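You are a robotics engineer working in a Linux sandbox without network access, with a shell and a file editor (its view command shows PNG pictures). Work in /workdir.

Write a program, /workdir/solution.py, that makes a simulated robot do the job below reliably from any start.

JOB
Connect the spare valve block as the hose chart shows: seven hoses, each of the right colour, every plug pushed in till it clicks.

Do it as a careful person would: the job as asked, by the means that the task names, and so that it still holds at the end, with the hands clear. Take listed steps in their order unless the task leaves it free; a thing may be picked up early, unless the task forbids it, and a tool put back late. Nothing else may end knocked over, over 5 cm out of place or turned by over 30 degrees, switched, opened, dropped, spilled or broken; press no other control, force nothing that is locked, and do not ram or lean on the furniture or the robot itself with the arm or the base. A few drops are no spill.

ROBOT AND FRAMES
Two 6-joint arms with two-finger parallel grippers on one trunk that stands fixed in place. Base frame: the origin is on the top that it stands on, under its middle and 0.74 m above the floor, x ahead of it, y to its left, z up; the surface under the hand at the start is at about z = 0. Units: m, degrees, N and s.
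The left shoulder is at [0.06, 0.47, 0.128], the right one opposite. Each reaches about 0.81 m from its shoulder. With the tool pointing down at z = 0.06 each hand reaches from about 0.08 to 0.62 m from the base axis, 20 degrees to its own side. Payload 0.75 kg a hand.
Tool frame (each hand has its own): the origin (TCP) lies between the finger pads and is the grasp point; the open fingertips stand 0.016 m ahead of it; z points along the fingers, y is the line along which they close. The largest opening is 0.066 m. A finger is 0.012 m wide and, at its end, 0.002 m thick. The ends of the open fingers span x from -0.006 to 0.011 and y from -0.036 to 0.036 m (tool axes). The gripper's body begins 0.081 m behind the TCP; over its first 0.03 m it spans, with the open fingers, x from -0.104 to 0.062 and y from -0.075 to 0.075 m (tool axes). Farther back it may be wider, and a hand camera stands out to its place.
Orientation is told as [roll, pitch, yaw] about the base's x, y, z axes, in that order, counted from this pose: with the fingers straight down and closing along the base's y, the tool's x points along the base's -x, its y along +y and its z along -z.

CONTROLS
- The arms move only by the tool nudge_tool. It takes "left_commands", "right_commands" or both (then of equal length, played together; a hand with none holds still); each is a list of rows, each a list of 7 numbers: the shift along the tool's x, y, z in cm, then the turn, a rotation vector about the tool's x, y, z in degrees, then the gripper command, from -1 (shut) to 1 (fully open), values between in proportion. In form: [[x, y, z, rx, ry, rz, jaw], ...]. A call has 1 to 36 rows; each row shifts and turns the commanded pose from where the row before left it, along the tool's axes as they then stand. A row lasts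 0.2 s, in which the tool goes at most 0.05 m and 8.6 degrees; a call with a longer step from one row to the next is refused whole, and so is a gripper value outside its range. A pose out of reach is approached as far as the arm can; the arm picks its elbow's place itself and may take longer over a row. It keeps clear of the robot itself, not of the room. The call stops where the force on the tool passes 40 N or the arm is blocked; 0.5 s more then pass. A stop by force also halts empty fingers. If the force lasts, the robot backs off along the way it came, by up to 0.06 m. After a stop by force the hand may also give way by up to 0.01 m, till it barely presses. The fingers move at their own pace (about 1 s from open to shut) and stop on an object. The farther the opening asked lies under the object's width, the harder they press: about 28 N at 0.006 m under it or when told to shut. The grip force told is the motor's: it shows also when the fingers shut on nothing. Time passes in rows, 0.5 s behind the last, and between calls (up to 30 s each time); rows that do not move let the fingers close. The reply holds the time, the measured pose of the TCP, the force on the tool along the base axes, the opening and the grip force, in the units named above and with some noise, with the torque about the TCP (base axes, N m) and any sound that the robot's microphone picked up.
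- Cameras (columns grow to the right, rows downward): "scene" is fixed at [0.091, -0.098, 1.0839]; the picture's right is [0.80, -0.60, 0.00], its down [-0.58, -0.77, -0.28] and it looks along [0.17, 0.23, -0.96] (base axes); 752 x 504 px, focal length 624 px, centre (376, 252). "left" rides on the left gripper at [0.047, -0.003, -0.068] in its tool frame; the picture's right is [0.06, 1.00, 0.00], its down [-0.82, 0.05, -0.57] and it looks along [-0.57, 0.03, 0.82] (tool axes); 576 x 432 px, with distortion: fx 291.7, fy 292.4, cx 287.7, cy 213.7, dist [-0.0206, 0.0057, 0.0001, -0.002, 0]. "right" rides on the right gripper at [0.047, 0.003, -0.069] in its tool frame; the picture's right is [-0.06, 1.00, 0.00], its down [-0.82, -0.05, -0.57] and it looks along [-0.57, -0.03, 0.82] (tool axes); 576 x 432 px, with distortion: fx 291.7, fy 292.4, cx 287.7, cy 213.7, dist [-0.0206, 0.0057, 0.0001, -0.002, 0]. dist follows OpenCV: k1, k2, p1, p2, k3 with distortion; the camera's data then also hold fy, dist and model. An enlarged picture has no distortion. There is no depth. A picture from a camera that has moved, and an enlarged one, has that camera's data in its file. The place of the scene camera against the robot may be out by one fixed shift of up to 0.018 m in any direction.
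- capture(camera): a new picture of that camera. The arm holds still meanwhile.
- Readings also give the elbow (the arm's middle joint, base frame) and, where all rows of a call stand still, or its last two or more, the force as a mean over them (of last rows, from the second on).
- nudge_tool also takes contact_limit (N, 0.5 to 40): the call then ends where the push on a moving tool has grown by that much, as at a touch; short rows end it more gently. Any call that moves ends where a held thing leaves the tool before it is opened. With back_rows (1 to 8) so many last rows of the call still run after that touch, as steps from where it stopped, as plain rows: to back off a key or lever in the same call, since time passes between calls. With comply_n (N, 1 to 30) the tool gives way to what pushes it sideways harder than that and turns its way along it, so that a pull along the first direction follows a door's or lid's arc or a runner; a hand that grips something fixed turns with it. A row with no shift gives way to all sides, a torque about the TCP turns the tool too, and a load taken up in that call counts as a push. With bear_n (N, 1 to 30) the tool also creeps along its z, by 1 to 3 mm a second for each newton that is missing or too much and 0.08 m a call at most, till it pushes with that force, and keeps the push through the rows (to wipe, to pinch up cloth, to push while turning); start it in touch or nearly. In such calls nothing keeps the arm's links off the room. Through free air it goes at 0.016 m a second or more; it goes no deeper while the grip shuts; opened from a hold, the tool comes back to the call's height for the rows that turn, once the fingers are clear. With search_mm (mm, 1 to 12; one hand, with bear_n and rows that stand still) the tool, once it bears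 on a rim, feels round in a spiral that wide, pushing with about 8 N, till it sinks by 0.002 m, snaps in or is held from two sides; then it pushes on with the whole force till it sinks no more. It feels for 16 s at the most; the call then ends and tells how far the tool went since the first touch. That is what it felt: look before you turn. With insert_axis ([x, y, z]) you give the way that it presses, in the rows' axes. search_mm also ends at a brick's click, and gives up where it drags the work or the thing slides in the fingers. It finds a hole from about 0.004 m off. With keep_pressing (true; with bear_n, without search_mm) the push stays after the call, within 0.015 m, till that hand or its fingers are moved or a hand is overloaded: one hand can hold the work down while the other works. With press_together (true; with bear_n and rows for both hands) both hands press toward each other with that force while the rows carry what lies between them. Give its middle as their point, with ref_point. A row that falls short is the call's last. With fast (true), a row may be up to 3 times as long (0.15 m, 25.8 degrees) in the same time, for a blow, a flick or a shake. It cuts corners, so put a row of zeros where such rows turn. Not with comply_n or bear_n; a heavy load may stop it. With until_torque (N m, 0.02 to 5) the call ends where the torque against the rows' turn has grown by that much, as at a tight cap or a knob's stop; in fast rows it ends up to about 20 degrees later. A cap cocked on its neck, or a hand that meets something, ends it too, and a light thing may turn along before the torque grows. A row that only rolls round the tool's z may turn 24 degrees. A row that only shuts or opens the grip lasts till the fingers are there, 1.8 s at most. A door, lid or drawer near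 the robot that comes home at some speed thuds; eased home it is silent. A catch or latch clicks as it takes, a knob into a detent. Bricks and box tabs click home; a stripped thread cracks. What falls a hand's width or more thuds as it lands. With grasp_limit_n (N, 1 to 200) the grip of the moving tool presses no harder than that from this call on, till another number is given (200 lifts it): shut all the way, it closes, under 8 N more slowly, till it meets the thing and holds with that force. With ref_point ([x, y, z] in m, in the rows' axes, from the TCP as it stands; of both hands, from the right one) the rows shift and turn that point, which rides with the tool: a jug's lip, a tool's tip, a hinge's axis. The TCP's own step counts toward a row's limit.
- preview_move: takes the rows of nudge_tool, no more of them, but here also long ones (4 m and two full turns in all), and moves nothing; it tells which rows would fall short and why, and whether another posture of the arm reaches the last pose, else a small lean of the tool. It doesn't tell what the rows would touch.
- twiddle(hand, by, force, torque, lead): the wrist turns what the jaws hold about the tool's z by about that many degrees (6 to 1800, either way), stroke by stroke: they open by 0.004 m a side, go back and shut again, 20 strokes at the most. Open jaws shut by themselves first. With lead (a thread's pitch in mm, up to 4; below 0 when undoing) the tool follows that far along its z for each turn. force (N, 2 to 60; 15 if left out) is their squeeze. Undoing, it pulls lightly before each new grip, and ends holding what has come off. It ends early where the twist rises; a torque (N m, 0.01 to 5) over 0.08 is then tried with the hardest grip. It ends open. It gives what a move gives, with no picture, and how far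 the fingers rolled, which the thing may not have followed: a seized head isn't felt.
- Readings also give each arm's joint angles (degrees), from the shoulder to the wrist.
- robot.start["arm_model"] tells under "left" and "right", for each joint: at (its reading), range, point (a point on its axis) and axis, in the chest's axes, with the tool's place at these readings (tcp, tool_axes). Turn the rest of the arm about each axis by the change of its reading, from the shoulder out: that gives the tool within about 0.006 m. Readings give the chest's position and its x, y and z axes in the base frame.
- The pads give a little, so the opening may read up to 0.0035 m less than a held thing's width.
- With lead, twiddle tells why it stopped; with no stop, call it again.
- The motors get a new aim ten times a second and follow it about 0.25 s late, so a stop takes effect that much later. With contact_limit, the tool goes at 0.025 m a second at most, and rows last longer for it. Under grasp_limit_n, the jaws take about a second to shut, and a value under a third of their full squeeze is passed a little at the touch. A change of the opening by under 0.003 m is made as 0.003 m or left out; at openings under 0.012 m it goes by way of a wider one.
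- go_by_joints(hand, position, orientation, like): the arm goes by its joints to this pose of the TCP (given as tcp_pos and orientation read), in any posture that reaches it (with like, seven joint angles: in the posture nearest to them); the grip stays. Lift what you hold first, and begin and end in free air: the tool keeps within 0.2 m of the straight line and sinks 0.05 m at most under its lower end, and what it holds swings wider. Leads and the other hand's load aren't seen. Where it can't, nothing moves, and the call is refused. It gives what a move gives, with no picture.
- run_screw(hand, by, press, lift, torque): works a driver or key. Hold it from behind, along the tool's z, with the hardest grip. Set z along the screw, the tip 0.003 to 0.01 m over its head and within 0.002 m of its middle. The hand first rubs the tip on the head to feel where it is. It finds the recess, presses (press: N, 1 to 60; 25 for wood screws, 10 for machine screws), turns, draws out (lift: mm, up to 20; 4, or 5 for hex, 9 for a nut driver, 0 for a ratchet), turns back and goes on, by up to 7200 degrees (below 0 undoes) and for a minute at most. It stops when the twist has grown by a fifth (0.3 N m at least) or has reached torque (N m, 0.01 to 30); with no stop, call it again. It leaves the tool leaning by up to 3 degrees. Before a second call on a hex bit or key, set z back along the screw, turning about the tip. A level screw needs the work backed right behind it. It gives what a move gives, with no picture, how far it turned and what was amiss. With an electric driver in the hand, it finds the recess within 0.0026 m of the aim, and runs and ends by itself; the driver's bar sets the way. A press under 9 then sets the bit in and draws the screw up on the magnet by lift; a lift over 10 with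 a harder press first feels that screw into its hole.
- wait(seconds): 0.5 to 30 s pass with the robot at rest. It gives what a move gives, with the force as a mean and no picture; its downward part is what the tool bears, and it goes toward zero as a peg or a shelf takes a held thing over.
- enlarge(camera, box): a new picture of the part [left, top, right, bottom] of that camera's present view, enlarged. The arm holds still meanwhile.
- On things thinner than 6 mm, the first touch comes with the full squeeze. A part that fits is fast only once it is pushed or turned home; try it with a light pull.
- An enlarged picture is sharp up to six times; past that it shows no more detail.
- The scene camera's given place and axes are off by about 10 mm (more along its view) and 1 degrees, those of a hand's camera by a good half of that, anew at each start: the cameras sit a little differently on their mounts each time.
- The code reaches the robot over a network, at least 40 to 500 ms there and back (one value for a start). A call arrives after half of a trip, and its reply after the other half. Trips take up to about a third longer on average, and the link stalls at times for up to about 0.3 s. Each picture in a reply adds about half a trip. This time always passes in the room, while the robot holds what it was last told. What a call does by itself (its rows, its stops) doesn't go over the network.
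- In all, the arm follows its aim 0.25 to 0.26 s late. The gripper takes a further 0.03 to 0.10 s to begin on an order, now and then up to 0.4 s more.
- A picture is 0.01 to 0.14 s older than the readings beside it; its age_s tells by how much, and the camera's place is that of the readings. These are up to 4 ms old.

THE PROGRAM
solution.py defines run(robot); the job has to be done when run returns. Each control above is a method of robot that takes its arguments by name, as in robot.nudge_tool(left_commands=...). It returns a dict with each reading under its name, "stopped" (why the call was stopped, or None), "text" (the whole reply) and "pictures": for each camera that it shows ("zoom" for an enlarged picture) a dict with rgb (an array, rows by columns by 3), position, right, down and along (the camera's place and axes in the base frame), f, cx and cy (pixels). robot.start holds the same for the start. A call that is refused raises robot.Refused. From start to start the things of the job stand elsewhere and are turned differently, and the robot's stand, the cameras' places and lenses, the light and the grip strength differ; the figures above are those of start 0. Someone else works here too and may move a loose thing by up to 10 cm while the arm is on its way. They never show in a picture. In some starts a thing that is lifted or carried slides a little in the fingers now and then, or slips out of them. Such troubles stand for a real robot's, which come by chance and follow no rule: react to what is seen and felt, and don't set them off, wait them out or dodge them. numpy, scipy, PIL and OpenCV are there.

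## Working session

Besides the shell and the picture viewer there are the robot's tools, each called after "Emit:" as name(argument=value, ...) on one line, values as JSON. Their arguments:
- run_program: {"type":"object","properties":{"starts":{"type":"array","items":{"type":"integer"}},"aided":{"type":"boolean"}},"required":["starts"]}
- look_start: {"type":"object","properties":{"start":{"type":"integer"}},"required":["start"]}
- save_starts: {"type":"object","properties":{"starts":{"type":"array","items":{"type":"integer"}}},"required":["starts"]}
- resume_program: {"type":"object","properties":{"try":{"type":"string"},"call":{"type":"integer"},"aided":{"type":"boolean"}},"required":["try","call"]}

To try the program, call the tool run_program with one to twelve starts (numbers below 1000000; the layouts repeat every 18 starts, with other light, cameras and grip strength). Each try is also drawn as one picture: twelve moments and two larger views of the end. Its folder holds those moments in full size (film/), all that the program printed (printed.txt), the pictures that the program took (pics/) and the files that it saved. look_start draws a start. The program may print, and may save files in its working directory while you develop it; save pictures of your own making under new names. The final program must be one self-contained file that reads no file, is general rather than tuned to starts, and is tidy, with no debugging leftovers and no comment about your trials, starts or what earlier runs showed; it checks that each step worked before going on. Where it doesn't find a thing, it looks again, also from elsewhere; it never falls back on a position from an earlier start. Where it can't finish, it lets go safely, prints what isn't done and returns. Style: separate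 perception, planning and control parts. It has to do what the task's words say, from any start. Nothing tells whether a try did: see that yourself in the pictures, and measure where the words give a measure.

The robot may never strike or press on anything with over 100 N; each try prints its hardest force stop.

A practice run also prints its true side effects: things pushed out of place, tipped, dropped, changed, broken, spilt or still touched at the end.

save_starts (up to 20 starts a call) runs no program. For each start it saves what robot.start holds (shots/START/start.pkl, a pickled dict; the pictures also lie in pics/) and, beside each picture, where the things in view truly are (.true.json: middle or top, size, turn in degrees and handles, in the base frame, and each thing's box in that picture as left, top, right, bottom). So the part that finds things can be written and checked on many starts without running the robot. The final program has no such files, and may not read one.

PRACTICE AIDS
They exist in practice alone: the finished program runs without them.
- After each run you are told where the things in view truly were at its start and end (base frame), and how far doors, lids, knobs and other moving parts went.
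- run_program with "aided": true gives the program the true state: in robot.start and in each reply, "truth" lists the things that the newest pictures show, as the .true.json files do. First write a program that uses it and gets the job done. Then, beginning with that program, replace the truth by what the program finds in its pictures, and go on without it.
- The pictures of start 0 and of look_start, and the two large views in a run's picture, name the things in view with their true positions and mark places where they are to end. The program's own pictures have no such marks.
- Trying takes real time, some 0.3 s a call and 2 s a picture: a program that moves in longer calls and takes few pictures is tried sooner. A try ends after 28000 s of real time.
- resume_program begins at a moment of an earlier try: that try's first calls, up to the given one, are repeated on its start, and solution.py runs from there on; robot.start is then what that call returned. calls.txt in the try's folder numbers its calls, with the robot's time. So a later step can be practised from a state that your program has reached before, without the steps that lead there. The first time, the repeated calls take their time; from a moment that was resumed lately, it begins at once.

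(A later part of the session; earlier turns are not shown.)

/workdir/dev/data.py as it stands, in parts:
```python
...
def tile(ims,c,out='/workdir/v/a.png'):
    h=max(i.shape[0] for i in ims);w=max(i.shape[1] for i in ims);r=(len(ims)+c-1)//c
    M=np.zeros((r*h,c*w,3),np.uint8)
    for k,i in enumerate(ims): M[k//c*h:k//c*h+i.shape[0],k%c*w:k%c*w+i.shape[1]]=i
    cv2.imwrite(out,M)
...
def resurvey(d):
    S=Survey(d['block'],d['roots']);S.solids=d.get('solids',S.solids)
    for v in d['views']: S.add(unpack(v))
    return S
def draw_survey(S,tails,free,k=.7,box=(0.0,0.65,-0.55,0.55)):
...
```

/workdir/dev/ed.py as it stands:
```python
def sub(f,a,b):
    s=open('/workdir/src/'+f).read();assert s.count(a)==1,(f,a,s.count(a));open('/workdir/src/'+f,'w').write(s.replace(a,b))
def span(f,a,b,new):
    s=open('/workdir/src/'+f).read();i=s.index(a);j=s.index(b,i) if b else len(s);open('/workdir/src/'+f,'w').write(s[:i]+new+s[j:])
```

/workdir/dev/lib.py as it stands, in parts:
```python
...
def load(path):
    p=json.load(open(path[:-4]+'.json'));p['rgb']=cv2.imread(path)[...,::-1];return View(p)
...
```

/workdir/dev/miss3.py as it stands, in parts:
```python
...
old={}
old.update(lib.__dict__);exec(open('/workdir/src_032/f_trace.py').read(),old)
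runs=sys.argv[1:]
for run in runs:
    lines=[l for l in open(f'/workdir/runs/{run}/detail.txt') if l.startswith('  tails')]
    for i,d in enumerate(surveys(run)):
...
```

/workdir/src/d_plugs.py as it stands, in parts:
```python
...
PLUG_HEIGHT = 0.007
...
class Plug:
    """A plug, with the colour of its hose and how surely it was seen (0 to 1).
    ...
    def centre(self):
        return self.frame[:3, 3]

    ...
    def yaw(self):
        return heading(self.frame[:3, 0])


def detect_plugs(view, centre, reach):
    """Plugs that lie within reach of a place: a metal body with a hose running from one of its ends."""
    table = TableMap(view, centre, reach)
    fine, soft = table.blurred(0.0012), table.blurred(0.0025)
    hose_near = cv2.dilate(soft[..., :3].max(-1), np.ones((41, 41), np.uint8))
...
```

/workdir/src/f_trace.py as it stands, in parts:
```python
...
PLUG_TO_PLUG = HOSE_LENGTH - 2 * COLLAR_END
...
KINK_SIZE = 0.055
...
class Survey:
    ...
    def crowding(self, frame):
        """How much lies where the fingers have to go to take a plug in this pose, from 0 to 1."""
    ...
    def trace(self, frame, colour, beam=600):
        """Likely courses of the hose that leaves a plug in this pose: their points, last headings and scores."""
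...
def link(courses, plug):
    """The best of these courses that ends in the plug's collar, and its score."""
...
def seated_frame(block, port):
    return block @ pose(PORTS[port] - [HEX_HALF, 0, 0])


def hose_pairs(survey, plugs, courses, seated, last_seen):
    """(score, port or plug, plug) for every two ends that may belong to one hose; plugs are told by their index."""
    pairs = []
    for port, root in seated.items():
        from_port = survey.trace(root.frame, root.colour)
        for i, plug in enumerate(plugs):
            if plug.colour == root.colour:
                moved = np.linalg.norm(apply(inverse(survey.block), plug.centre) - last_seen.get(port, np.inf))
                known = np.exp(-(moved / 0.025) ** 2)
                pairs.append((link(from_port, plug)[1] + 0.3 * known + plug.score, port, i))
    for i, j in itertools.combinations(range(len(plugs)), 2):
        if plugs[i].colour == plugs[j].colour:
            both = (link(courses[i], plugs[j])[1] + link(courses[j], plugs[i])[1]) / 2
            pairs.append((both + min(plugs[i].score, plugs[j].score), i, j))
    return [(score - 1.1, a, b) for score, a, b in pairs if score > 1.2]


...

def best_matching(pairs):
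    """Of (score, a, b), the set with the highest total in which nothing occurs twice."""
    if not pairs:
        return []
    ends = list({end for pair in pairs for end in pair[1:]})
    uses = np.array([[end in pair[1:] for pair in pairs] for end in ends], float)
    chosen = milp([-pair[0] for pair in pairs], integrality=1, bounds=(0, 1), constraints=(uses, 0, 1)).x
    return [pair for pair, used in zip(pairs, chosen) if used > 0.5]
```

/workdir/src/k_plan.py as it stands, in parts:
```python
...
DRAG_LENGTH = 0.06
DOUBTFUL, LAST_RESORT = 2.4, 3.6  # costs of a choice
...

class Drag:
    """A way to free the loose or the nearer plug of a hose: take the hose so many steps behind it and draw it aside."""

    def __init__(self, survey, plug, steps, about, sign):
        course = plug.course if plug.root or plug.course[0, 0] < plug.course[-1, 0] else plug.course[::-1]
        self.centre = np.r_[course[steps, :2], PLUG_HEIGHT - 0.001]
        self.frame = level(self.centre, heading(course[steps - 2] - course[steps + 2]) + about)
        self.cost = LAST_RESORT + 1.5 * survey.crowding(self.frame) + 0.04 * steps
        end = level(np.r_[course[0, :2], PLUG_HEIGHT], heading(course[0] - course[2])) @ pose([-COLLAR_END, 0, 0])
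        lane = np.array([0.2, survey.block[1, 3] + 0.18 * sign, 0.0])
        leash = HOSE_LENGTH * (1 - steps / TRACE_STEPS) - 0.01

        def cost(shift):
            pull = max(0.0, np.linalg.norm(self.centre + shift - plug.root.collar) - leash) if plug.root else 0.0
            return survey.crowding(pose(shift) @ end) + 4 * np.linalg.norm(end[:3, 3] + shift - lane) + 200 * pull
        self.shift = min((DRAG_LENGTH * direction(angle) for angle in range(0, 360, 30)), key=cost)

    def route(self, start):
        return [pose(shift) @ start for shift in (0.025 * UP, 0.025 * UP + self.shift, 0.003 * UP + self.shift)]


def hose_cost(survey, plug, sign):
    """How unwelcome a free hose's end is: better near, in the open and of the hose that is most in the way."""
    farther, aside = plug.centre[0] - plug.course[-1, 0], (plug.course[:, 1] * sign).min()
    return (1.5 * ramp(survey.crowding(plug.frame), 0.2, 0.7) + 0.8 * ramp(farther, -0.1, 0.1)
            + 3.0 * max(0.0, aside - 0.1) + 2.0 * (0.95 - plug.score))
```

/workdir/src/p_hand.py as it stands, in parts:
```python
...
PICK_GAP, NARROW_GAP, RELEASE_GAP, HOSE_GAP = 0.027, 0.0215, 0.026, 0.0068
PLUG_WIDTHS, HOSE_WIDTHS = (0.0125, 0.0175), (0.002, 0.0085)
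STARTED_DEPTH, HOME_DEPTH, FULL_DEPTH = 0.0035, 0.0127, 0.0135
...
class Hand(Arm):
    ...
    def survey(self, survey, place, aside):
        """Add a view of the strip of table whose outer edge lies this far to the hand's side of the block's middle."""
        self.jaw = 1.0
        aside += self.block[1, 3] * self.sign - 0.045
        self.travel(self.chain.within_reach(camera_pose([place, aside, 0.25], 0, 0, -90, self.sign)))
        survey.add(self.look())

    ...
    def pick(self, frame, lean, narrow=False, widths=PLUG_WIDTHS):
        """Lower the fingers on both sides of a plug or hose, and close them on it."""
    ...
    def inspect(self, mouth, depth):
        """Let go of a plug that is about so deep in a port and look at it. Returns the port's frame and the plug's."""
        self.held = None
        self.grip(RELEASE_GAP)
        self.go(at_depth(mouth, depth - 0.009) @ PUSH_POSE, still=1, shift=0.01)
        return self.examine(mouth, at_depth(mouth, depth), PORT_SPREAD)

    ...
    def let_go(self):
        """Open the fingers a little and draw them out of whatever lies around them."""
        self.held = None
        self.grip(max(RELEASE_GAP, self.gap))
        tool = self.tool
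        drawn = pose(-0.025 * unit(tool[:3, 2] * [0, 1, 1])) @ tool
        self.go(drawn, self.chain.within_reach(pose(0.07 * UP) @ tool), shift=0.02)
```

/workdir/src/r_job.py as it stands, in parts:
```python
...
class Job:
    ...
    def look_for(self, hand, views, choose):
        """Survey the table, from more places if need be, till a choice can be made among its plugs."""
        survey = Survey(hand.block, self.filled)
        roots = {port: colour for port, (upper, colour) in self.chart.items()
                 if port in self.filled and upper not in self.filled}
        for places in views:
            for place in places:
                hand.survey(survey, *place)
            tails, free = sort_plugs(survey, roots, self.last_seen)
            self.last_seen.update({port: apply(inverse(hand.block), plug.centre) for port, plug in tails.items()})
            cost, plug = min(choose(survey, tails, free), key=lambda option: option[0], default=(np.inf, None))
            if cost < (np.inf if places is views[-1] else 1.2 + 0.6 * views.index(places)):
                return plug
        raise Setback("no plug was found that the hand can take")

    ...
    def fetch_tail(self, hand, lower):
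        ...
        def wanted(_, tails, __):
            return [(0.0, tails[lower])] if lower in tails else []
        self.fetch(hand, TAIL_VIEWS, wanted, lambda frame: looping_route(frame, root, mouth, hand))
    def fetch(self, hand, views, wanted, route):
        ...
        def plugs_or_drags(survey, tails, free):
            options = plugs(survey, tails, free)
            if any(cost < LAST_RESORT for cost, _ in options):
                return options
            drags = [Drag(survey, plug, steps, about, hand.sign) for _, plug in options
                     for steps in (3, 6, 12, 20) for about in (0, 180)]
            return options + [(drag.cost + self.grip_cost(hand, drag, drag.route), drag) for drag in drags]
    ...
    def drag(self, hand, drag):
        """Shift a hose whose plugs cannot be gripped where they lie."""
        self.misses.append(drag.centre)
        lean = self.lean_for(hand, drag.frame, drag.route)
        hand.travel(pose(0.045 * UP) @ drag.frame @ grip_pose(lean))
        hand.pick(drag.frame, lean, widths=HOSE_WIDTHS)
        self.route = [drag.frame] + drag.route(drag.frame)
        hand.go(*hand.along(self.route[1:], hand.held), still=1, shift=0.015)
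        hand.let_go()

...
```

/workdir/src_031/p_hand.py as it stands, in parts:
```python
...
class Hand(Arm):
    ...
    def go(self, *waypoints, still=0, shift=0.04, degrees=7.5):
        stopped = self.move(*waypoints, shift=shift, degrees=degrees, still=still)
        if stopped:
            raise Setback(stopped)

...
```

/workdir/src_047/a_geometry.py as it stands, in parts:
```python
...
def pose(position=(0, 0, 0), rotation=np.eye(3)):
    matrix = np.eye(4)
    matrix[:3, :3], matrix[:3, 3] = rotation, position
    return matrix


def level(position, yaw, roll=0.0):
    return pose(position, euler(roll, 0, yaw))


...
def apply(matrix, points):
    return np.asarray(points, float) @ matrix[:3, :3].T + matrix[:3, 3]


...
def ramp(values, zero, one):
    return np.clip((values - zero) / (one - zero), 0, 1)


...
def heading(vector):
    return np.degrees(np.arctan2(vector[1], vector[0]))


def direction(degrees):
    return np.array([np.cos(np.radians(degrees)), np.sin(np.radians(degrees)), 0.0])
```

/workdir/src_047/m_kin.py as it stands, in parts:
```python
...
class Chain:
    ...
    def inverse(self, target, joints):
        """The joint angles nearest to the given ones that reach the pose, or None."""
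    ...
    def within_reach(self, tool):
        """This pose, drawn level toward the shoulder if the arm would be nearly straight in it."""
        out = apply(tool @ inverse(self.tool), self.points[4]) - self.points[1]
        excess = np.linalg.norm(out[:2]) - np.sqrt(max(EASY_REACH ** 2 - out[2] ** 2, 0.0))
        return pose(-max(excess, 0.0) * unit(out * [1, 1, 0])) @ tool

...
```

```bash
cd /workdir; cat dev/data.py; echo ------; cat dev/pairs.py; echo ------; cat dev/pairs4.py; echo -----; cat dev/t26.py; echo -----; cat dev/surv2.py; echo ----; cat dev/resumer.py; echo ----; cat dev/dropper.py; echo ---; cat dev/driver.py; echo ---; cat dev/spy.py
```

```text
from exp import *
def unpack(d):
    v=View.__new__(View);v.__dict__.update(d);v.rgb=v.rgb.astype(np.float32);return v
def survey(s):
    d=pickle.load(open(glob.glob(f'/workdir/runs/02[01]_start{s}/data.pkl')[0],'rb'))
    for a in d.values():
        a['views']=[unpack(v) for v in a['views']];arm=a['arm'];a['mount']=mount=arm['given_mount']@small_pose(arm['mount_error'])
        for v in a['views']:
            v.hidden=np.zeros(v.rgb.shape[:2],np.uint8)
            for sg in (-1,1): v.hide(apply(inverse(mount),finger_corners(0.066,sg)))
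    return d
def true_plugs(s):
    out={}
    for f in glob.glob(f'/workdir/shots/{s}/pics/*.true.json'):
        col=None
        for t in json.load(open(f))['things']:
            if 'air hose' in t['name']: col=t['name'].split()[0]
            if t['name']=='hose plug': out[tuple(t['centre'])]=(t['yaw']+90,t['tilt'],col)
    return out
def ortho(v,x0,x1,y0,y1,step=0.001,z=0.007):
    g=plane_grid(np.array([(x0+x1)/2,(y0+y1)/2,z]),np.array([0,-1.,0]),np.array([-1.,0,0]),(y1-y0)/2,(x1-x0)/2,step)
    im,ok=v.sample(apply(inverse(v.camera),g));return im*ok[...,None]
def tile(ims,c,out='/workdir/v/a.png'):
    h=max(i.shape[0] for i in ims);w=max(i.shape[1] for i in ims);r=(len(ims)+c-1)//c
    M=np.zeros((r*h,c*w,3),np.uint8)
    for k,i in enumerate(ims): M[k//c*h:k//c*h+i.shape[0],k%c*w:k%c*w+i.shape[1]]=i
    cv2.imwrite(out,M)
def drawplug(im,v,P,col=(0,255,0),k=1):
    pts,tan=plug_edges(inverse(P)[:3,3])
    for p,t in zip(pts,tan):
        q=((v.pixels(apply(P,[p-t*.3,p+t*.3]))+.5)*k-.5)*8
        cv2.line(im,tuple(q[0].astype(int)),tuple(q[1].astype(int)),col,1,cv2.LINE_AA,3)
    return im
def closeups(s,run='022'):
    D=pickle.load(open(f'/workdir/runs/{run}_start{s}/data.pkl','rb'))
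    for d in D: d['v']=unpack(d['v'])
    return D
def crop(v,P,w=400,h=500,gamma=.7,R=0.032):
    k=h/(2*R/P[2,3]*v.focal[0]);im=cv2.resize(bgr(np.clip((v.rgb/255)**gamma*255,0,255)),None,fx=k,fy=k,interpolation=cv2.INTER_CUBIC);drawplug(im,v,P,k=k)
    c=(v.pixels(P[:3,3])*k).astype(int);im=cv2.copyMakeBorder(im,h,h,w,w,0);return im[c[1]+h//2:c[1]+h+h//2,c[0]+w//2:c[0]+w+w//2]
def offline(run,n):
    class U(pickle.Unpickler):
        def persistent_load(s,p): return None
    return U(open(f'/workdir/runs/{run}/ck_{n}.pkl','rb')).load()[0]
def surveys(run):
    out=[]
    for d in pickle.load(open(f'/workdir/runs/{run}/data.pkl','rb')):
        if d['tag']=='survey': out.append(d)
    return out
def resurvey(d):
    S=Survey(d['block'],d['roots']);S.solids=d.get('solids',S.solids)
    for v in d['views']: S.add(unpack(v))
    return S
def draw_survey(S,tails,free,k=.7,box=(0.0,0.65,-0.55,0.55)):
    x0,x1,y0,y1=box;im=None
    for v in S.views:
        o=ortho(v,*box);g=plane_grid(np.array([(x0+x1)/2,(y0+y1)/2,0]),np.array([0,-1.,0]),np.array([-1.,0,0]),(y1-y0)/2,(x1-x0)/2,0.001)
        dist=np.where(o.sum(-1)>0,np.linalg.norm(g-v.camera[:3,3],axis=-1),9)
        if im is None: im,best=o,dist
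        else: m=dist<best;im[m]=o[m];best=np.minimum(best,dist)
    im=bgr(im);px=lambda P:(int((y1-P[1])*1000),int((x1-P[0])*1000))
    for p in S.plugs:
        if p.score>0.6: cv2.arrowedLine(im,px(p.centre),px(apply(p.frame,[0.03,0,0])),(0,0,255),1)
    for p,c in free:
        cv2.polylines(im,[np.array([px(q) for q in c])],False,(0,255,0),1);cv2.putText(im,'%.2f'%p.score,px(p.centre+[0,-0.01,0]),0,0.55,(255,0,255),2)
    for n,p in tails.items(): cv2.putText(im,n,px(p.centre+[-0.04,0.005,0]),0,0.8,(0,255,255),2)
    return cv2.resize(im,None,fx=k,fy=k,interpolation=cv2.INTER_AREA)
------
from data import *
out=[]
for run in sys.argv[2:]:
    D=pickle.load(open(f'/workdir/runs/{run}/data.pkl','rb'))
    prev=None;same=0
    for n,d in enumerate(D):
        if d['tag']!='survey' or not d['roots']: continue
        key=(tuple(d['roots']),len(d['solids']))
        same=same+1 if key==prev else 0;prev=key
        if same>4: continue
        S=resurvey(d)
        plugs=[p for p in S.plugs if p.score>0.6]
        courses=[S.trace(p.frame,p.colour) for p in plugs]
        seated={port:Plug(seated_frame(S.block,port),c,1.0) for port,c in d['roots'].items()}
        fp={port:S.trace(r.frame,r.colour) for port,r in seated.items()}
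        L={};B={}
        for port,r in seated.items():
            for i,p in enumerate(plugs):
                if p.colour==r.colour: L[port,i]=link(fp[port],p)[1];B[port,i]=link(courses[i],r)[1]
        tails,free=sort_plugs(S,d['roots'],d['last'])
        out.append(dict(run=run,n=n,nv=len(S.views),block=S.block,roots=d['roots'],last=d['last'],plugs=[(p.frame,p.colour,p.score) for p in plugs],L=L,B=B,
             pairs=[(s+0.3,a,b) for s,a,b in hose_pairs(S,plugs,courses,seated,d['last'])],tails={k:plugs.index(p) for k,p in tails.items()}))
    del D
    print(run,len(out),flush=True)
pickle.dump(out,open(sys.argv[1],'wb'))
------
from lib import *
R=sum((pickle.load(open(f,'rb')) for f in sys.argv[1:]),[])
def res(r,b,t=0.3):
    P=[(s-t,a,c) for s,a,c in r['pairs'] if a not in r['roots']]
    for (port,i),l in r['L'].items():
        F,c,s=r['plugs'][i];mv=np.linalg.norm(apply(inverse(r['block']),F[:3,3])-r['last'].get(port,np.inf))
        v=l+b*np.exp(-(mv/0.025)**2)+s-0.8
        if v>0.4: P.append((v-t,port,i))
    return {a:c for s,a,c in best_matching(P) if a in r['roots']}
for r in R:
    base=res(r,0.3)
    for b in (0.0,0.1):
        o=res(r,b)
        if o!=base:
            f=lambda p,i:None if i is None else (*(r['plugs'][i][0][:2,3]*1000).astype(int).tolist(),round(r['L'][p,i],2))
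            print(r['run'],r['n'],b,{p:(f(p,base.get(p)),f(p,o.get(p))) for p in r['roots'] if base.get(p)!=o.get(p)})
-----
from data import *
for run,ck,n,port in (('047_start59',921,187,'4'),('047_start60',849,173,'1')):
    job=offline(run,ck);hand=job.hands[0]
    d=pickle.load(open(f'/workdir/runs/{run}/data.pkl','rb'))[n];S=resurvey(d)
    tails,free=sort_plugs(S,d['roots'],d['last']);p=tails[port]
    print(run,p.centre,p.yaw,p.course[[0,3,6,12,20,30]].round(3).tolist(),p.root.collar)
    for steps in (3,6,12,20):
        for about in (0,180):
            g=Drag(S,p,steps,about,1);print(steps,about,g.centre,round(g.cost,2),g.shift,job.best_grip(hand,g.frame,g.route))
-----
from lib import *
ims=[]
for a in sys.argv[1:]:
    run,*specs=a.split('/');D=pickle.load(open(f'/workdir/runs/{run}/data.pkl','rb'))
    for sp in specs:
        i,ks=sp.split(':')
        for k in map(int,ks.split(',')):
            im=bgr(D[int(i)]['views'][k]['rgb'][:int(os.environ.get('H',260))]);cv2.putText(im,f'{run[-2:]} #{i}.{k}',(4,im.shape[0]-8),0,0.6,(0,255,0),2);ims.append(im)
    del D
mont(ims,'/workdir/v/a.png',int(os.environ.get('C',3)),int(os.environ.get('W',576)))
----
import sys;sys.path.insert(0,'/workdir/dev')
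from spy import *
RUN,N,STEPS='047_start60',849,[('1','C')]*5+[('4','B')]*3+[('2','A')]*2
def main(robot):
    job,=resume(robot,RUN,N)
    for lower,port in STEPS:
        if port not in job.home: job.connect(lower,port)
    job.finish()
run=spied(main)
----
import sys;sys.path.insert(0,'/workdir/dev')
from spy import *
RNG=[None];PLAN={};TRIED=set()
_connect=Job.connect;_carry=Hand.carry
def connect(job,lower,port):
    if RNG[0] is None: RNG[0]=np.random.default_rng(int(abs(job.robot.start['left_tcp_pos'][0]*1e4+job.robot.start['right_tcp_pos'][1]*1e6))+SEED)
    PLAN.clear()
    if port not in TRIED:
        TRIED.add(port)
        if RNG[0].random()<(P_LOWER if port==lower else P_UPPER): PLAN.update(n=0,at=RNG[0].random(),port=port)
    return _connect(job,lower,port)
def carry(h,*tools,still=0,shift=0.03):
    if PLAN:
        if PLAN['n']==0:
            path=h.solve(tools,shift,7.5);k=min(len(path),3+int(PLAN['at']*9))
            h.follow(path[:k]);h.grip(0.03);h.grip(0.0)
            G_['print']('   (test drop)',PLAN['port'],mm(h.tool[:3,3]).round(),'gap',h.gap);PLAN.clear()
            raise Setback('dropped')
        PLAN['n']-=1
    return _carry(h,*tools,still=still,shift=shift)
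Job.connect=connect;Hand.carry=carry
SEED,P_LOWER,P_UPPER=1,0.25,0.55
run=spied(G_['run'])
---
import sys;sys.path.insert(0,'/workdir/dev')
from spy import *
run=spied(G_['run'])
---
from exp import *
import lib,traceback,functools
G_=lib.__dict__
OUT=[];DETAIL=[]
CHART={'1':('C','blue'),'2':('A','blue'),'3':('D','blue'),'4':('B','blue'),'5':('G','black'),'6':('E','black'),'7':('F','red')}
def dp(*a): DETAIL.append(' '.join(map(str,a)))
def pack(v):
    d=dict(v.__dict__);d['rgb']=v.rgb.astype(np.uint8);d.pop('materials',0);return d
_last=[None,None]
def packed(v):
    if _last[0] is not v: _last[:]=[v,pack(v)]
    return _last[1]
def mm(x): return (np.asarray(x)*1000).round(1)
def wrapf(name,after,owner=None):
    f=getattr(owner,name) if owner else G_[name]
    f=getattr(f,'_orig',f)
    def g(*a,**k):
        r=f(*a,**k);after(r,*a,**k);return r
    g._orig=f
    if owner: setattr(owner,name,g)
    else: G_[name]=g
ROBOT=[None]
def ncall(): r=ROBOT[0];return len(r.log)-1+r.__dict__.get('base',0)
def _fit(r,v,g,sp,sunk=0):
    e=inverse(g)@r[0];dp('   #%d'%len(OUT),'call',ncall(),'fit q %.2f'%r[1],mm(e[:3,3]),rpy(e[:3,:3]).round(1));OUT.append(dict(tag='fit',sunk=sunk,v=packed(v),guess=g,P=r[0],q=r[1],spread=sp))
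def _ring(r,v,m):
    dp('   ring',None if r is None else mm((inverse(m)@r)[:3,3]))
def _press(r,h,mouth,point,n,adv):
    dp('   press',n,mm(apply(inverse(mouth)@h.tool,point)),(h.force@mouth[:3,:3]).round(0),round(h.gap*1000,1),h.reply.get('heard',''),'STOP' if r else '')
def _creep(r,h,t):
    d=difference(h.tool,t[-1]);dp('   creep err',mm(d[:3]),np.degrees(d[3:]).round(1),'F',h.force)
def _exam(r,h,*a):
    e=inverse(r[0])@r[1];dp('   tip',mm(apply(e,[STEM_TIP,0,0])),'collar',mm(apply(e,[COLLAR_END,0,0])),'clicked',h.clicked)
def _send(r,h,*a,**k):
    if r: dp('   stop:',r[:110])
def _look(r,job,h,*a): dp('  chose',*((r.colour,mm(r.centre),round(r.yaw),'score %.2f'%r.score) if isinstance(r,Plug) else ('DRAG',mm(r.centre),mm(r.shift))))
def _loose(r,v,f): dp('  loose',mm(r[:3,3]),rpy(r[:3,:3]).round(),'flat' if r is f else 'RAISED')
def _chart(r,v): dp('  chart',r==CHART);OUT.append(dict(tag='chart',v=pack(v)))
def _cal(r,c,v): dp('  calib',c.arm.side,len(c.sightings),None if c.block is None else mm(c.block[:3,3]),np.degrees(c.arm.offsets).round(1))
def _sight(r,h,*a): dp('  crowding %.2f'%r[1])
wrapf('add',_cal,Calibration);wrapf('sight',_sight,Hand)
wrapf('fit_loose_plug',_loose);wrapf('read_chart',_chart)
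def _sort(r,S,roots,ls):
    dp('  tails',{k:(*(p.centre[:2]*1000).round().astype(int).tolist(),round(p.yaw)) for k,p in r[0].items()},'missing',[k for k in roots if k not in r[0]],'free',len(r[1]))
    for v in S.views:
        if '_p' not in v.__dict__: v._p=pack(v)
    if sum(d['tag']=='survey' for d in OUT)<45: OUT.append(dict(tag='survey',views=[v._p for v in S.views],block=S.block,solids=S.solids,roots=dict(roots),last=dict(ls)))
def _conn(r,job,lower,port):
    dp('==',port,'home' if port in job.home else 'FAILED','call',ncall(),'t',job.active.reply['time_s']);checkpoint(ROBOT[0],None,job)
wrapf('fit_plug',_fit);wrapf('fit_ring',_ring);wrapf('press',_press,Arm);wrapf('creep',_creep,Arm);wrapf('examine',_exam,Hand);wrapf('send',_send,Arm)
wrapf('look_for',_look,Job);wrapf('sort_plugs',_sort);wrapf('connect',_conn,Job)
def _print(*a): print(*a);dp('!!',*a)
G_['print']=_print
def spied(main):
    def run(robot):
        robot=ROBOT[0]=Log(robot);t=time.time()
        try: main(robot)
        except Exception: traceback.print_exc(file=sys.stdout)
        finally:
            robot.save();pickle.dump(OUT,open('data.pkl','wb'));open('detail.txt','w').write('\n'.join(DETAIL)+'\n')
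    return run
class _P(pickle.Pickler):
    def persistent_id(s,o): return 'robot' if isinstance(o,Log) else None
def checkpoint(robot,tag,*objs):
    n=ncall()
    with open(f'ck_{n}.pkl','wb') as f: _P(f).dump(objs)
    if tag: print('CK',n,tag)
def resume(robot,run,n):
    class U(pickle.Unpickler):
        def persistent_load(s,p): return robot
    robot.base=n
    return U(open(f'/workdir/runs/{run}/ck_{n}.pkl','rb')).load()
```

```bash
cd /workdir; cp -r src src_051; cat dev/ed.py; cat dev/exp.py dev/lib.py | head -60; cat build.py
python - <<'E'
import sys;sys.path.insert(0,'dev')
from ed import *
import inspect
print(inspect.signature(sub),inspect.signature(span))
E
```

```text
def sub(f,a,b):
    s=open('/workdir/src/'+f).read();assert s.count(a)==1,(f,a,s.count(a));open('/workdir/src/'+f,'w').write(s.replace(a,b))
def span(f,a,b,new):
    s=open('/workdir/src/'+f).read();i=s.index(a);j=s.index(b,i) if b else len(s);open('/workdir/src/'+f,'w').write(s[:i]+new+s[j:])
from lib import *
from kin import Log
def TP(p,r=0,pi=0,y=0): return pose(p,euler(r,pi,y)@TOOL_DOWN)
def show(a,tag=''):
    T=a.tool;print(tag,a.reply['time_s'],T[:3,3],rpy(T[:3,:3]@TOOL_DOWN).round(1),'F',a.force,'gap',a.gap,a.reply['stopped'],extra(a.reply))
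def extra(o): return [l for l in o['text'].split('\n') if not l.startswith(('left_','right_','time_s','chest','left joints','right joints','truth'))]
def calibrate(A,verbose=False):
    s=A.sign;c=Calibration(A);log=[]
    for p,e in [([0.24,0.10,0.16],[0,-50,-22]),([0.22,0.03,0.14],[0,-45,0]),([0.22,-0.02,0.14],[-10,-30,0])]:
        A.move(TP([p[0],p[1]*s,p[2]],e[0]*s,e[1],e[2]*s),shift=0.045,degrees=8,still=2);v=A.look();r=find_block(v)
        log.append(len(r[1]) if r else 0)
        if r: break
    c.add(v,r[0])
    for p,e in [([-0.14,0.15,0.09],[0,-20,-40]),([-0.11,0.06,0.14],[0,-8,0]),([-0.09,0.03,0.08],[-20,-35,0]),([-0.12,0.05,0.06],[10,-40,20])]:
        for dy in (0,0.02,0.04,0.06,0.08):
            try: path=A.solve([c.block@TP([p[0],(p[1]+dy)*s,p[2]],e[0]*s,e[1],e[2]*s)],0.045,8)
            except OutOfReach: continue
            if path[-1][2]>np.radians(40): break
        A.follow(path,still=2);v=A.look()
        g=inverse(v.camera)@c.block;r=track_block(v,g)
        if r and len(r[1])>=12:
            d=difference(r[0],g);log.append((len(r[1]),round(np.linalg.norm(d[:3])*1000,1)));c.add(v,r[0])
        else: log.append(None)
    c.log=log
    if verbose: print(A.side,log,'offs',np.degrees(A.offsets).round(1),'mount',A.mount_error,'block',c.block[:3,3],rpy(c.block[:3,:3]))
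    return c
def plugs(o): return [t for t in o['truth'] if t['name']=='hose plug'] if isinstance(o['truth'],list) else [t for t in o['truth']['things'] if t['name']=='hose plug']
def state(*a): pickle.dump(a,open('state.pkl','wb'))
def grasp_pose(P,yaw,lean=22,back=0.006): return pose(P,euler(0,0,yaw))@pose([-back,0,0])@TP([0,0,0],0,-lean,0)@pose([0,0,-0.011])
def truth(o):
    t=o['truth'];t=t if isinstance(t,list) else t['things']
    return [(x['centre'],x['yaw'],x['tilt']) for x in t if x['name']=='hose plug']
def scene(robot,P,r=120):
    sc=View(robot.start['pictures']['scene']) if 'scene' in robot.start['pictures'] else robot.sc
    p=sc.pixels(apply(inverse(sc.reported),P))
    return robot.enlarge(camera='scene',box=[max(0,int(p[0]-r)),max(0,int(p[1]-r*.67)),min(752,int(p[0]+r)),min(504,int(p[1]+r*.67))])
def restore(robot,d):
    A=Arm.__new__(Arm);A.__dict__.update(d);A.robot=robot;return A
def keep(A): return {k:v for k,v in A.__dict__.items() if k!='robot'}
def near(o,P):
    t=truth(o);return min(t,key=lambda x:np.linalg.norm(np.array(x[0])-P)) if t else None
def snd(o): return [l[:90] for l in extra(o) if 'stops so far' not in l]
def line(a,tag=''):
    T=a.tool;print(tag,(T[:3,3]*1000).round(1),rpy(T[:3,:3]@TOOL_DOWN).round(1),'F',a.force,'gap',a.gap,snd(a.reply))
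import glob,json,pickle,sys,os,time
sys.path.insert(0,'/workdir/dev')
for _f in sorted(glob.glob('/workdir/src/[a-y]_*.py')): exec(compile(open(_f).read(),_f,'exec'))
from mont import mont
from plot import plot,grid
np.set_printoptions(precision=4,suppress=True,linewidth=160)
def load(path):
    p=json.load(open(path[:-4]+'.json'));p['rgb']=cv2.imread(path)[...,::-1];return View(p)
def bgr(v): return np.ascontiguousarray(np.clip(v.rgb if hasattr(v,'rgb') else v,0,255).astype(np.uint8)[...,::-1])
def rpy(R): return Rotation.from_matrix(R).as_euler('xyz',degrees=True)
def drawblock(im,v,B,good=()):
    for m in MARKS:
        p=v.pixels(apply(B,m.centre))
        if v.shows(p): cv2.circle(im,tuple(np.round(p*8).astype(int)),16,(0,255,0) if m in good else (0,0,255),-1,cv2.LINE_AA,3)
    return im
import glob,sys
parts=[open(f).read().strip('\n') for f in sorted(glob.glob('/workdir/src/[a-y]_*.py'))]
head=open('/workdir/src/0_head.txt').read()
open('/workdir/solution.py','w').write(head+'\n\n\n'.join(parts)+'\n')
(f, a, b) (f, a, b, new)
```

```bash
cd /workdir; python - <<'E'
import sys;sys.path.insert(0,'dev')
from ed import *
span('f_trace.py','def hose_pairs(','def best_matching(','''def hose_pairs(survey, plugs, seated, courses, last_seen):
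    """(score, port or plug, plug) for every two ends that may belong to one hose; plugs are told by their index."""
    pairs = []
    for (port, root), (i, plug) in itertools.product(seated.items(), enumerate(plugs)):
        if plug.colour == root.colour:
            moved = np.linalg.norm(apply(inverse(survey.block), plug.centre) - last_seen.get(port, np.inf))
            known = np.exp(-(moved / 0.01) ** 2)
            pairs.append((link(courses[port], plug)[1] + 0.3 * known + plug.score, port, i))
    for i, j in itertools.combinations(range(len(plugs)), 2):
        if plugs[i].colour == plugs[j].colour:
            both = (link(courses[i], plugs[j])[1] + link(courses[j], plugs[i])[1]) / 2
            pairs.append((both + min(plugs[i].score, plugs[j].score), i, j))
    return [(score - 1.1, a, b) for score, a, b in pairs if score > 1.2]


def tails_by_elimination(seated, singles):
    """Match left-over plugs to the ports whose hoses are too kinked to follow, where that leaves no doubt."""
    pairs = [(1 - (plug.distance(root.collar) / KINK_SIZE) ** 2, port, i)
             for (port, root), (i, plug) in itertools.product(seated.items(), enumerate(singles))
             if plug.colour == root.colour and plug.distance(root.collar) < KINK_SIZE]
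    chosen = {port: i for _, port, i in best_matching(pairs)}
    return {port: singles[i] for port, i in chosen.items()
            if all(other in chosen and j in chosen.values() for _, other, j in pairs if other == port or j == i)}


def hidden_tail(root, courses):
    """The plug, not seen by itself, that must be where the best of these courses from a port ends."""
    paths, headings, scores = courses
    best = np.argmax(scores)
    collar = level(np.r_[paths[best, -1, :2], PLUG_HEIGHT], headings[best])
    plug = Plug(collar @ pose([-COLLAR_END, 0, 0]), root.colour, 0.0)
    plug.course = paths[best, ::-1]
    return plug


def sort_plugs(survey, roots, last_seen):
    """Returns the loose ends of the hoses in the ports `roots` (port: colour) by port, and the ends of free hoses."""
    plugs = [plug for plug in survey.plugs if plug.score > 0.6]
    seated = {port: Plug(seated_frame(survey.block, port), colour, 1.0) for port, colour in roots.items()}
    courses = {name: survey.trace(end.frame, end.colour) for name, end in [*seated.items(), *enumerate(plugs)]}
    partners = {}
    for _, a, b in best_matching(hose_pairs(survey, plugs, seated, courses, last_seen)):
        partners[a], partners[b] = b, a
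    unmatched = {port: root for port, root in seated.items() if port not in partners}
    tails, free, singles = {}, [], []
    for i, plug in enumerate(plugs):
        paths, _, scores = courses[i]
        if partners.get(i) in seated:
            plug.course = link(courses[partners[i]], plug)[0][::-1]
            tails[partners[i]] = plug
        elif i in partners:
            plug.course = link(courses[i], plugs[partners[i]])[0]
            free.append(plug)
        elif plug.score > 0.72 and plug.score + scores.max() > 1.3:
            plug.course = paths[np.argmax(scores)]
            tied = any(root.colour == plug.colour and np.linalg.norm(plug.centre - root.centre) < PLUG_TO_PLUG + 0.02
                       for root in unmatched.values())
            (singles if tied else free).append(plug)
    hidden = {port: hidden_tail(root, courses[port]) for port, root in unmatched.items() if courses[port][2].max() > 0.8}
    tails = hidden | tails | tails_by_elimination(unmatched, singles)
    for port, plug in tails.items():
        plug.root = seated[port]
    return tails, free


''')
sub('d_plugs.py','''        return heading(self.frame[:3, 0])

''','''        return heading(self.frame[:3, 0])

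    def distance(self, point):
        """How far a point is from this plug or its hose, seen from above."""
        return np.linalg.norm((np.vstack([self.centre, self.course]) - point)[:, :2], axis=1).min()

''')
sub('p_hand.py','(0.0125, 0.0175)','(0.0119, 0.0175)')
sub('p_hand.py','''        self.go(drawn, self.chain.within_reach(pose(0.07 * UP) @ tool), shift=0.02)''','''        self.go(*map(self.chain.within_reach, (drawn, pose(0.07 * UP) @ tool)), shift=0.02)''')
span('k_plan.py','class Drag:','def hose_cost(','''def drag_moves(plug):
    """Ways to move a hose's end by a few centimetres: about its other end if that is in a port, else in any direction."""
    if not plug.root:
        return [pose(DRAG_LENGTH * direction(angle)) for angle in range(0, 360, 30)]
    pivot = plug.root.collar
    angle = np.degrees(DRAG_LENGTH / max(0.1, np.linalg.norm(plug.centre - pivot)))
    return [level(pivot, angle * part) @ pose(-pivot) for part in (-1.5, -1.15, -0.8, 0.8, 1.15, 1.5)]


class Drag:
    """A way to free the loose or the nearer plug of a hose: take the hose so many steps behind it and draw it aside."""

    def __init__(self, survey, plug, others, steps, about, sign):
        def among_others(point, near):
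            return ramp(min((other.distance(point) for other in others if other is not plug), default=1.0), near, 0.012)
        course = plug.course if plug.root or plug.course[0, 0] < plug.course[-1, 0] else plug.course[::-1]
        self.centre = np.r_[course[steps, :2], PLUG_HEIGHT - 0.001]
        self.frame = level(self.centre, heading(course[steps - 2] - course[steps + 2]) + about)
        self.crowding = survey.crowding(self.frame)
        self.cost = LAST_RESORT + 1.5 * self.crowding + 3 * among_others(self.centre, 0.02) + 0.04 * steps
        end = level(np.r_[course[0, :2], PLUG_HEIGHT], heading(course[0] - course[2])) @ pose([-COLLAR_END, 0, 0])
        lane = np.array([0.2, survey.block[1, 3] + 0.18 * sign, 0.0])

        def cost(move):
            place = (move @ end)[:3, 3]
            return survey.crowding(move @ end) + among_others(place, 0.04) + 4 * np.linalg.norm(place - lane)
        self.move = min(drag_moves(plug), key=cost)

    def route(self, start):
        return [pose(0.025 * UP) @ start] + [pose(height * UP) @ self.move @ start for height in (0.025, 0.003)]


''')
sub('k_plan.py','''def hose_cost(survey, plug, sign):''','''def tail_cost(plug, tails):
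    """A loose end cannot be taken if it is hidden, or so close to another that the two could be mixed up."""
    mixed = any(other is not plug and np.linalg.norm(other.centre - plug.centre) < 0.022 for other in tails)
    return np.inf if mixed or plug.score == 0 else 0.0


def hose_cost(survey, plug, sign):''')
sub('r_job.py','''            return [(0.0, tails[lower])] if lower in tails else []''','''            return [(tail_cost(tails[lower], tails.values()), tails[lower])] if lower in tails else []''')
sub('r_job.py','''            drags = [Drag(survey, plug, steps, about, hand.sign) for _, plug in options
                     for steps in (3, 6, 12, 20) for about in (0, 180)]''','''            drags = [Drag(survey, plug, tails.values(), steps, about, hand.sign) for _, plug in options
                     for steps in (3, 6, 11, 15, 20) for about in (0, 180)]''')
sub('r_job.py','''hand.pick(drag.frame, lean, widths=HOSE_WIDTHS)''','''hand.pick(drag.frame, lean, narrow=drag.crowding > 0.3, widths=HOSE_WIDTHS)''')
E
sed -i "s/mm(r.shift)/mm(apply(r.move,r.centre)-r.centre)/" dev/spy.py
awk 'length>120{print FILENAME": "FNR": "length}' src/*.py; grep -n "within_reach" -A14 src/m_kin.py | head -40
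```

```text
src/f_trace.py: 152: 121
src/k_plan.py: 87: 122
65:    def within_reach(self, tool):
66-        """This pose, drawn level toward the shoulder if the arm would be nearly straight in it."""
67-        out = apply(tool @ inverse(self.tool), self.points[4]) - self.points[1]
68-        excess = np.linalg.norm(out[:2]) - np.sqrt(max(EASY_REACH ** 2 - out[2] ** 2, 0.0))
69-        return pose(-max(excess, 0.0) * unit(out * [1, 1, 0])) @ tool
70-
71-    def margin(self, joints):
72-        """How far, in degrees, the nearest joint is from its limit."""
73-        return np.degrees(np.minimum(joints - self.limits[:, 0], self.limits[:, 1] - joints).min())
74-
75-
76-def between(start, end, shift, degrees):
77-    """Evenly spaced poses after the start up to the end, in steps no longer than those given."""
78-    six = difference(end, start)
79-    count = np.ceil(max(np.linalg.norm(six[:3]) / shift, np.degrees(np.linalg.norm(six[3:])) / degrees, 1))
```

```bash
cd /workdir; python - <<'E'
import sys;sys.path.insert(0,'dev')
from ed import *
span('k_plan.py','def tail_cost(','def hose_cost(','')
sub('k_plan.py','''"""Ways to move a hose's end by a few centimetres: about its other end if that is in a port, else in any direction."""''','''"""Ways to move a hose's end by some centimetres: about its other end if that is in a port, else any way."""''')
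sub('f_trace.py','''    hidden = {port: hidden_tail(root, courses[port]) for port, root in unmatched.items() if courses[port][2].max() > 0.8}
    tails = hidden | tails | tails_by_elimination(unmatched, singles)
    for port, plug in tails.items():
        plug.root = seated[port]
''','''    tails |= {port: hidden_tail(seated[port], courses[port]) for port in unmatched if courses[port][2].max() > 0.8}
    tails |= tails_by_elimination(unmatched, singles)
    for port, plug in tails.items():
        plug.root = seated[port]
        if any(0 < np.linalg.norm(other.centre - plug.centre) < 0.022 for other in tails.values()):
            plug.score = 0.0
''')
sub('f_trace.py','''    """Returns the loose ends of the hoses in the ports `roots` (port: colour) by port, and the ends of free hoses."""''','''    """Returns the loose ends of the hoses in the ports `roots` (port: colour) by port, and the ends of free hoses.

    A loose end has the score 0 if it is hidden, or lies so close to another that the two could be mixed up.
    """''')
sub('r_job.py','''            return [(tail_cost(tails[lower], tails.values()), tails[lower])] if lower in tails else []''','''            return [(0.0 if tails[lower].score else np.inf, tails[lower])] if lower in tails else []''')
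sub('r_job.py','''            self.last_seen.update({port: apply(inverse(hand.block), plug.centre) for port, plug in tails.items()})
''','''            for port, plug in tails.items():
                self.last_seen[port] = apply(inverse(hand.block), plug.centre) if plug.score else np.inf
''')
E
awk 'length>120{print FILENAME": "FNR": "length}' src/*.py
cat > dev/t29.py <<'E'
from data import *
for run in sys.argv[1:]:
    D=pickle.load(open(f'/workdir/runs/{run}/data.pkl','rb'))
    det=[l for l in open(f'/workdir/runs/{run}/detail.txt') if l.startswith('  tails')]
    k=-1
    for n,d in enumerate(D):
        if d['tag']!='survey': continue
        k+=1
        if not d['roots']: continue
        S=resurvey(d)
        tails,free=sort_plugs(S,d['roots'],d['last'])
        new={p:(*(t.centre[:2]*1000).round().astype(int).tolist(),round(t.yaw)) for p,t in tails.items()}
        old=eval(det[k][8:det[k].index(' missing')])
        z=[p for p,t in tails.items() if t.score==0]
        diff={p:(old.get(p),new.get(p)) for p in d['roots'] if old.get(p)!=new.get(p) and not (old.get(p) and new.get(p) and np.hypot(old[p][0]-new[p][0],old[p][1]-new[p][1])<5)}
        if z or diff: print(run,n,len(S.views),'zero',z,'diff',diff,flush=True)
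    del D
    print(run,'done',flush=True)
E
nproc; free -g | head -2; ps aux | grep pairs.py | head -3
```

```text
2
               total        used        free      shared  buff/cache   available
Mem:               3           0           2           0           1           3
agent     7474  0.0  0.0   3752  2276 ?        R    13:15   0:00 grep pairs.py
```

```bash
cd /workdir/dev; (python t29.py 051_start70 051_start65 051_start66 051_start67 051_start68 051_start69 > /tmp/t29a.txt 2>&1 &) ; python t29.py 051_start78 051_start71 051_start72 051_start73 051_start74 051_start77 > /tmp/t29b.txt 2>&1; sleep 20; cat /tmp/t29a.txt /tmp/t29b.txt
```

```text
051_start70 14 2 zero ['4'] diff {'4': (None, (117, 17, 172))}
051_start70 25 2 zero ['4'] diff {'4': (None, (117, 17, 172))}
051_start70 36 2 zero ['4'] diff {'4': (None, (117, 17, 172))}
051_start70 136 2 zero ['2', '1'] diff {'1': (None, (117, 110, 178))}
051_start70 137 5 zero ['2', '1'] diff {'1': (None, (115, 113, 172))}
051_start70 138 2 zero ['2', '1'] diff {'1': (None, (115, 112, 172))}
051_start70 139 5 zero ['2', '1'] diff {'1': (None, (116, 112, 172))}
051_start70 140 2 zero ['2', '1'] diff {'1': (None, (115, 112, 172))}
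051_start70 141 5 zero ['2', '1'] diff {'1': (None, (116, 109, -179))}
051_start70 142 2 zero ['2', '1'] diff {'1': (None, (115, 113, 172))}
051_start70 143 5 zero ['2', '1'] diff {'1': (None, (116, 113, 172))}
051_start70 144 2 zero ['2', '1'] diff {'1': (None, (115, 113, 172))}
051_start70 155 2 zero ['2', '1'] diff {'1': (None, (116, 109, -179))}
051_start70 done
051_start65 50 2 zero ['4'] diff {'4': (None, (114, -1, 171))}
051_start65 62 2 zero ['4'] diff {'4': (None, (114, -1, 171))}
051_start65 73 2 zero ['4'] diff {'4': (None, (114, -1, 171))}
051_start65 80 2 zero ['4'] diff {'4': (None, (114, -1, 171))}
051_start65 done
051_start66 done
051_start67 115 2 zero ['5', '6'] diff {}
051_start67 done
051_start68 done
051_start69 156 2 zero ['4', '3'] diff {}
051_start69 done
051_start78 44 2 zero [] diff {'2': ((169, 142, 112), (100, 87, 150)), '3': ((100, 87, 150), (169, 142, 112))}
051_start78 139 2 zero [] diff {'2': ((157, 133, 120), (93, 61, 172)), '3': ((93, 61, 172), (157, 133, 120))}
051_start78 done
051_start71 56 2 zero ['4'] diff {'4': (None, (117, 16, 161))}
051_start71 67 2 zero ['4'] diff {'4': (None, (117, 17, 161))}
051_start71 85 2 zero ['4'] diff {'4': (None, (116, 16, 161))}
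051_start71 103 2 zero ['4'] diff {'4': (None, (115, 11, 170))}
051_start71 177 2 zero ['2', '1'] diff {'1': (None, (115, 103, 172))}
051_start71 178 5 zero ['2', '1'] diff {'1': (None, (114, 103, 172))}
051_start71 179 2 zero ['2', '1'] diff {}
051_start71 done
051_start72 30 2 zero ['4'] diff {'4': (None, (120, 43, 180))}
051_start72 31 3 zero ['4'] diff {'4': (None, (120, 43, 180))}
051_start72 54 2 zero ['4'] diff {'4': (None, (139, 49, 169))}
051_start72 68 2 zero ['4'] diff {'4': (None, (139, 49, 169))}
051_start72 79 2 zero ['4'] diff {'4': (None, (139, 50, 169))}
051_start72 158 2 zero ['2', '1'] diff {'1': (None, (122, 122, -162))}
051_start72 159 5 zero ['2', '1'] diff {'1': (None, (121, 122, -162))}
051_start72 160 2 zero ['2', '1'] diff {'1': (None, (125, 117, -153))}
051_start72 161 5 zero ['2', '1'] diff {'1': (None, (122, 133, 171))}
051_start72 162 2 zero ['2', '1'] diff {'1': (None, (123, 122, -162))}
051_start72 163 5 zero ['2', '1'] diff {'1': (None, (121, 122, -162))}
051_start72 164 2 zero ['2', '1'] diff {'1': (None, (123, 122, -162))}
051_start72 165 5 zero ['2', '1'] diff {'1': (None, (122, 133, 171))}
051_start72 166 2 zero ['2', '1'] diff {'1': (None, (122, 122, -162))}
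051_start72 177 2 zero ['2', '1'] diff {'1': (None, (122, 122, -162))}
051_start72 done
051_start73 done
051_start74 138 2 zero ['5', '4'] diff {}
051_start74 156 2 zero ['4', '3'] diff {}
051_start74 done
051_start77 66 2 zero ['2'] diff {'2': (None, (70, 140, 154))}
051_start77 77 2 zero ['2'] diff {'2': (None, (70, 140, 154))}
051_start77 78 3 zero ['2'] diff {'2': (None, (70, 140, 154))}
051_start77 89 2 zero ['2'] diff {'2': (None, (73, 144, 145))}
051_start77 done
```

```bash
cd /workdir/dev; cat > t30.py <<'E'
from data import *
ims=[]
for a in sys.argv[1:]:
    run,n,port=a.split('/');n=int(n)
    D=pickle.load(open(f'/workdir/runs/{run}/data.pkl','rb'));d=D[n];del D
    S=resurvey(d);tails,free=sort_plugs(S,d['roots'],d['last'])
    sign=1 if port in '1234' else -1
    box=(0.03,0.42,-0.04+d['block'][1,3]-0.1,0.26+d['block'][1,3]) if sign>0 else (0.03,0.42,-0.26+d['block'][1,3],0.14+d['block'][1,3])
    im=draw_survey(S,tails,[(p,p.course) for p in tails.values() if p.score==0],1,box)
    x0,x1,y0,y1=box;px=lambda P:(int((y1-P[1])*1000),int((x1-P[0])*1000))
    ds=[Drag(S,tails[port],tails.values(),s,0,sign) for s in (3,6,11,15,20)]
    print(a,{k:(p.centre[:2]*1000).round().tolist() for k,p in tails.items()},[round(g.cost,2) for g in ds])
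    g=min(ds,key=lambda g:g.cost)
    cv2.arrowedLine(im,px(g.centre),px(apply(g.move,g.centre)),(255,0,255),2);cv2.circle(im,px(apply(g.move,tails[port].centre)),6,(255,0,255),2)
    cv2.putText(im,a[4:],(5,20),0,0.6,(0,0,255),2)
    ims.append(cv2.resize(im,None,fx=1.25,fy=1.25))
tile(ims,3)
E
python t30.py 051_start67/115/6 051_start69/156/3 051_start74/138/5 051_start74/156/3 051_start70/137/1 051_start72/159/1
```

```text
051_start67/115/6 {'2': [138.0, 111.0], '3': [138.0, 71.0], '7': [133.0, -170.0], '1': [142.0, 155.0], '4': [133.0, 24.0], '5': [128.0, -67.0], '6': [132.0, -85.0]} [np.float64(3.81), np.float64(3.84), np.float64(4.04), np.float64(4.2), np.float64(4.41)]
051_start69/156/3 {'2': [135.0, 110.0], '1': [137.0, 152.0], '4': [132.0, 16.0], '3': [127.0, 34.0]} [np.float64(3.73), np.float64(3.84), np.float64(4.04), np.float64(4.2), np.float64(4.4)]
051_start74/138/5 {'2': [130.0, 110.0], '1': [132.0, 152.0], '3': [134.0, 68.0], '5': [132.0, 5.0], '4': [126.0, 25.0]} [np.float64(4.18), np.float64(3.86), np.float64(4.04), np.float64(4.2), np.float64(4.4)]
051_start74/156/3 {'2': [132.0, 107.0], '1': [136.0, 152.0], '4': [134.0, 21.0], '3': [128.0, 41.0]} [np.float64(3.74), np.float64(3.84), np.float64(4.04), np.float64(4.2), np.float64(4.4)]
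051_start70/137/1 {'4': [123.0, 20.0], '2': [105.0, 111.0], '1': [115.0, 113.0]} [np.float64(6.72), np.float64(6.84), np.float64(7.24), np.float64(7.12), np.float64(4.4)]
051_start72/159/1 {'2': [124.0, 133.0], '4': [124.0, 48.0], '1': [121.0, 122.0]} [np.float64(7.43), np.float64(6.67), np.float64(4.62), np.float64(4.2), np.float64(4.4)]
```

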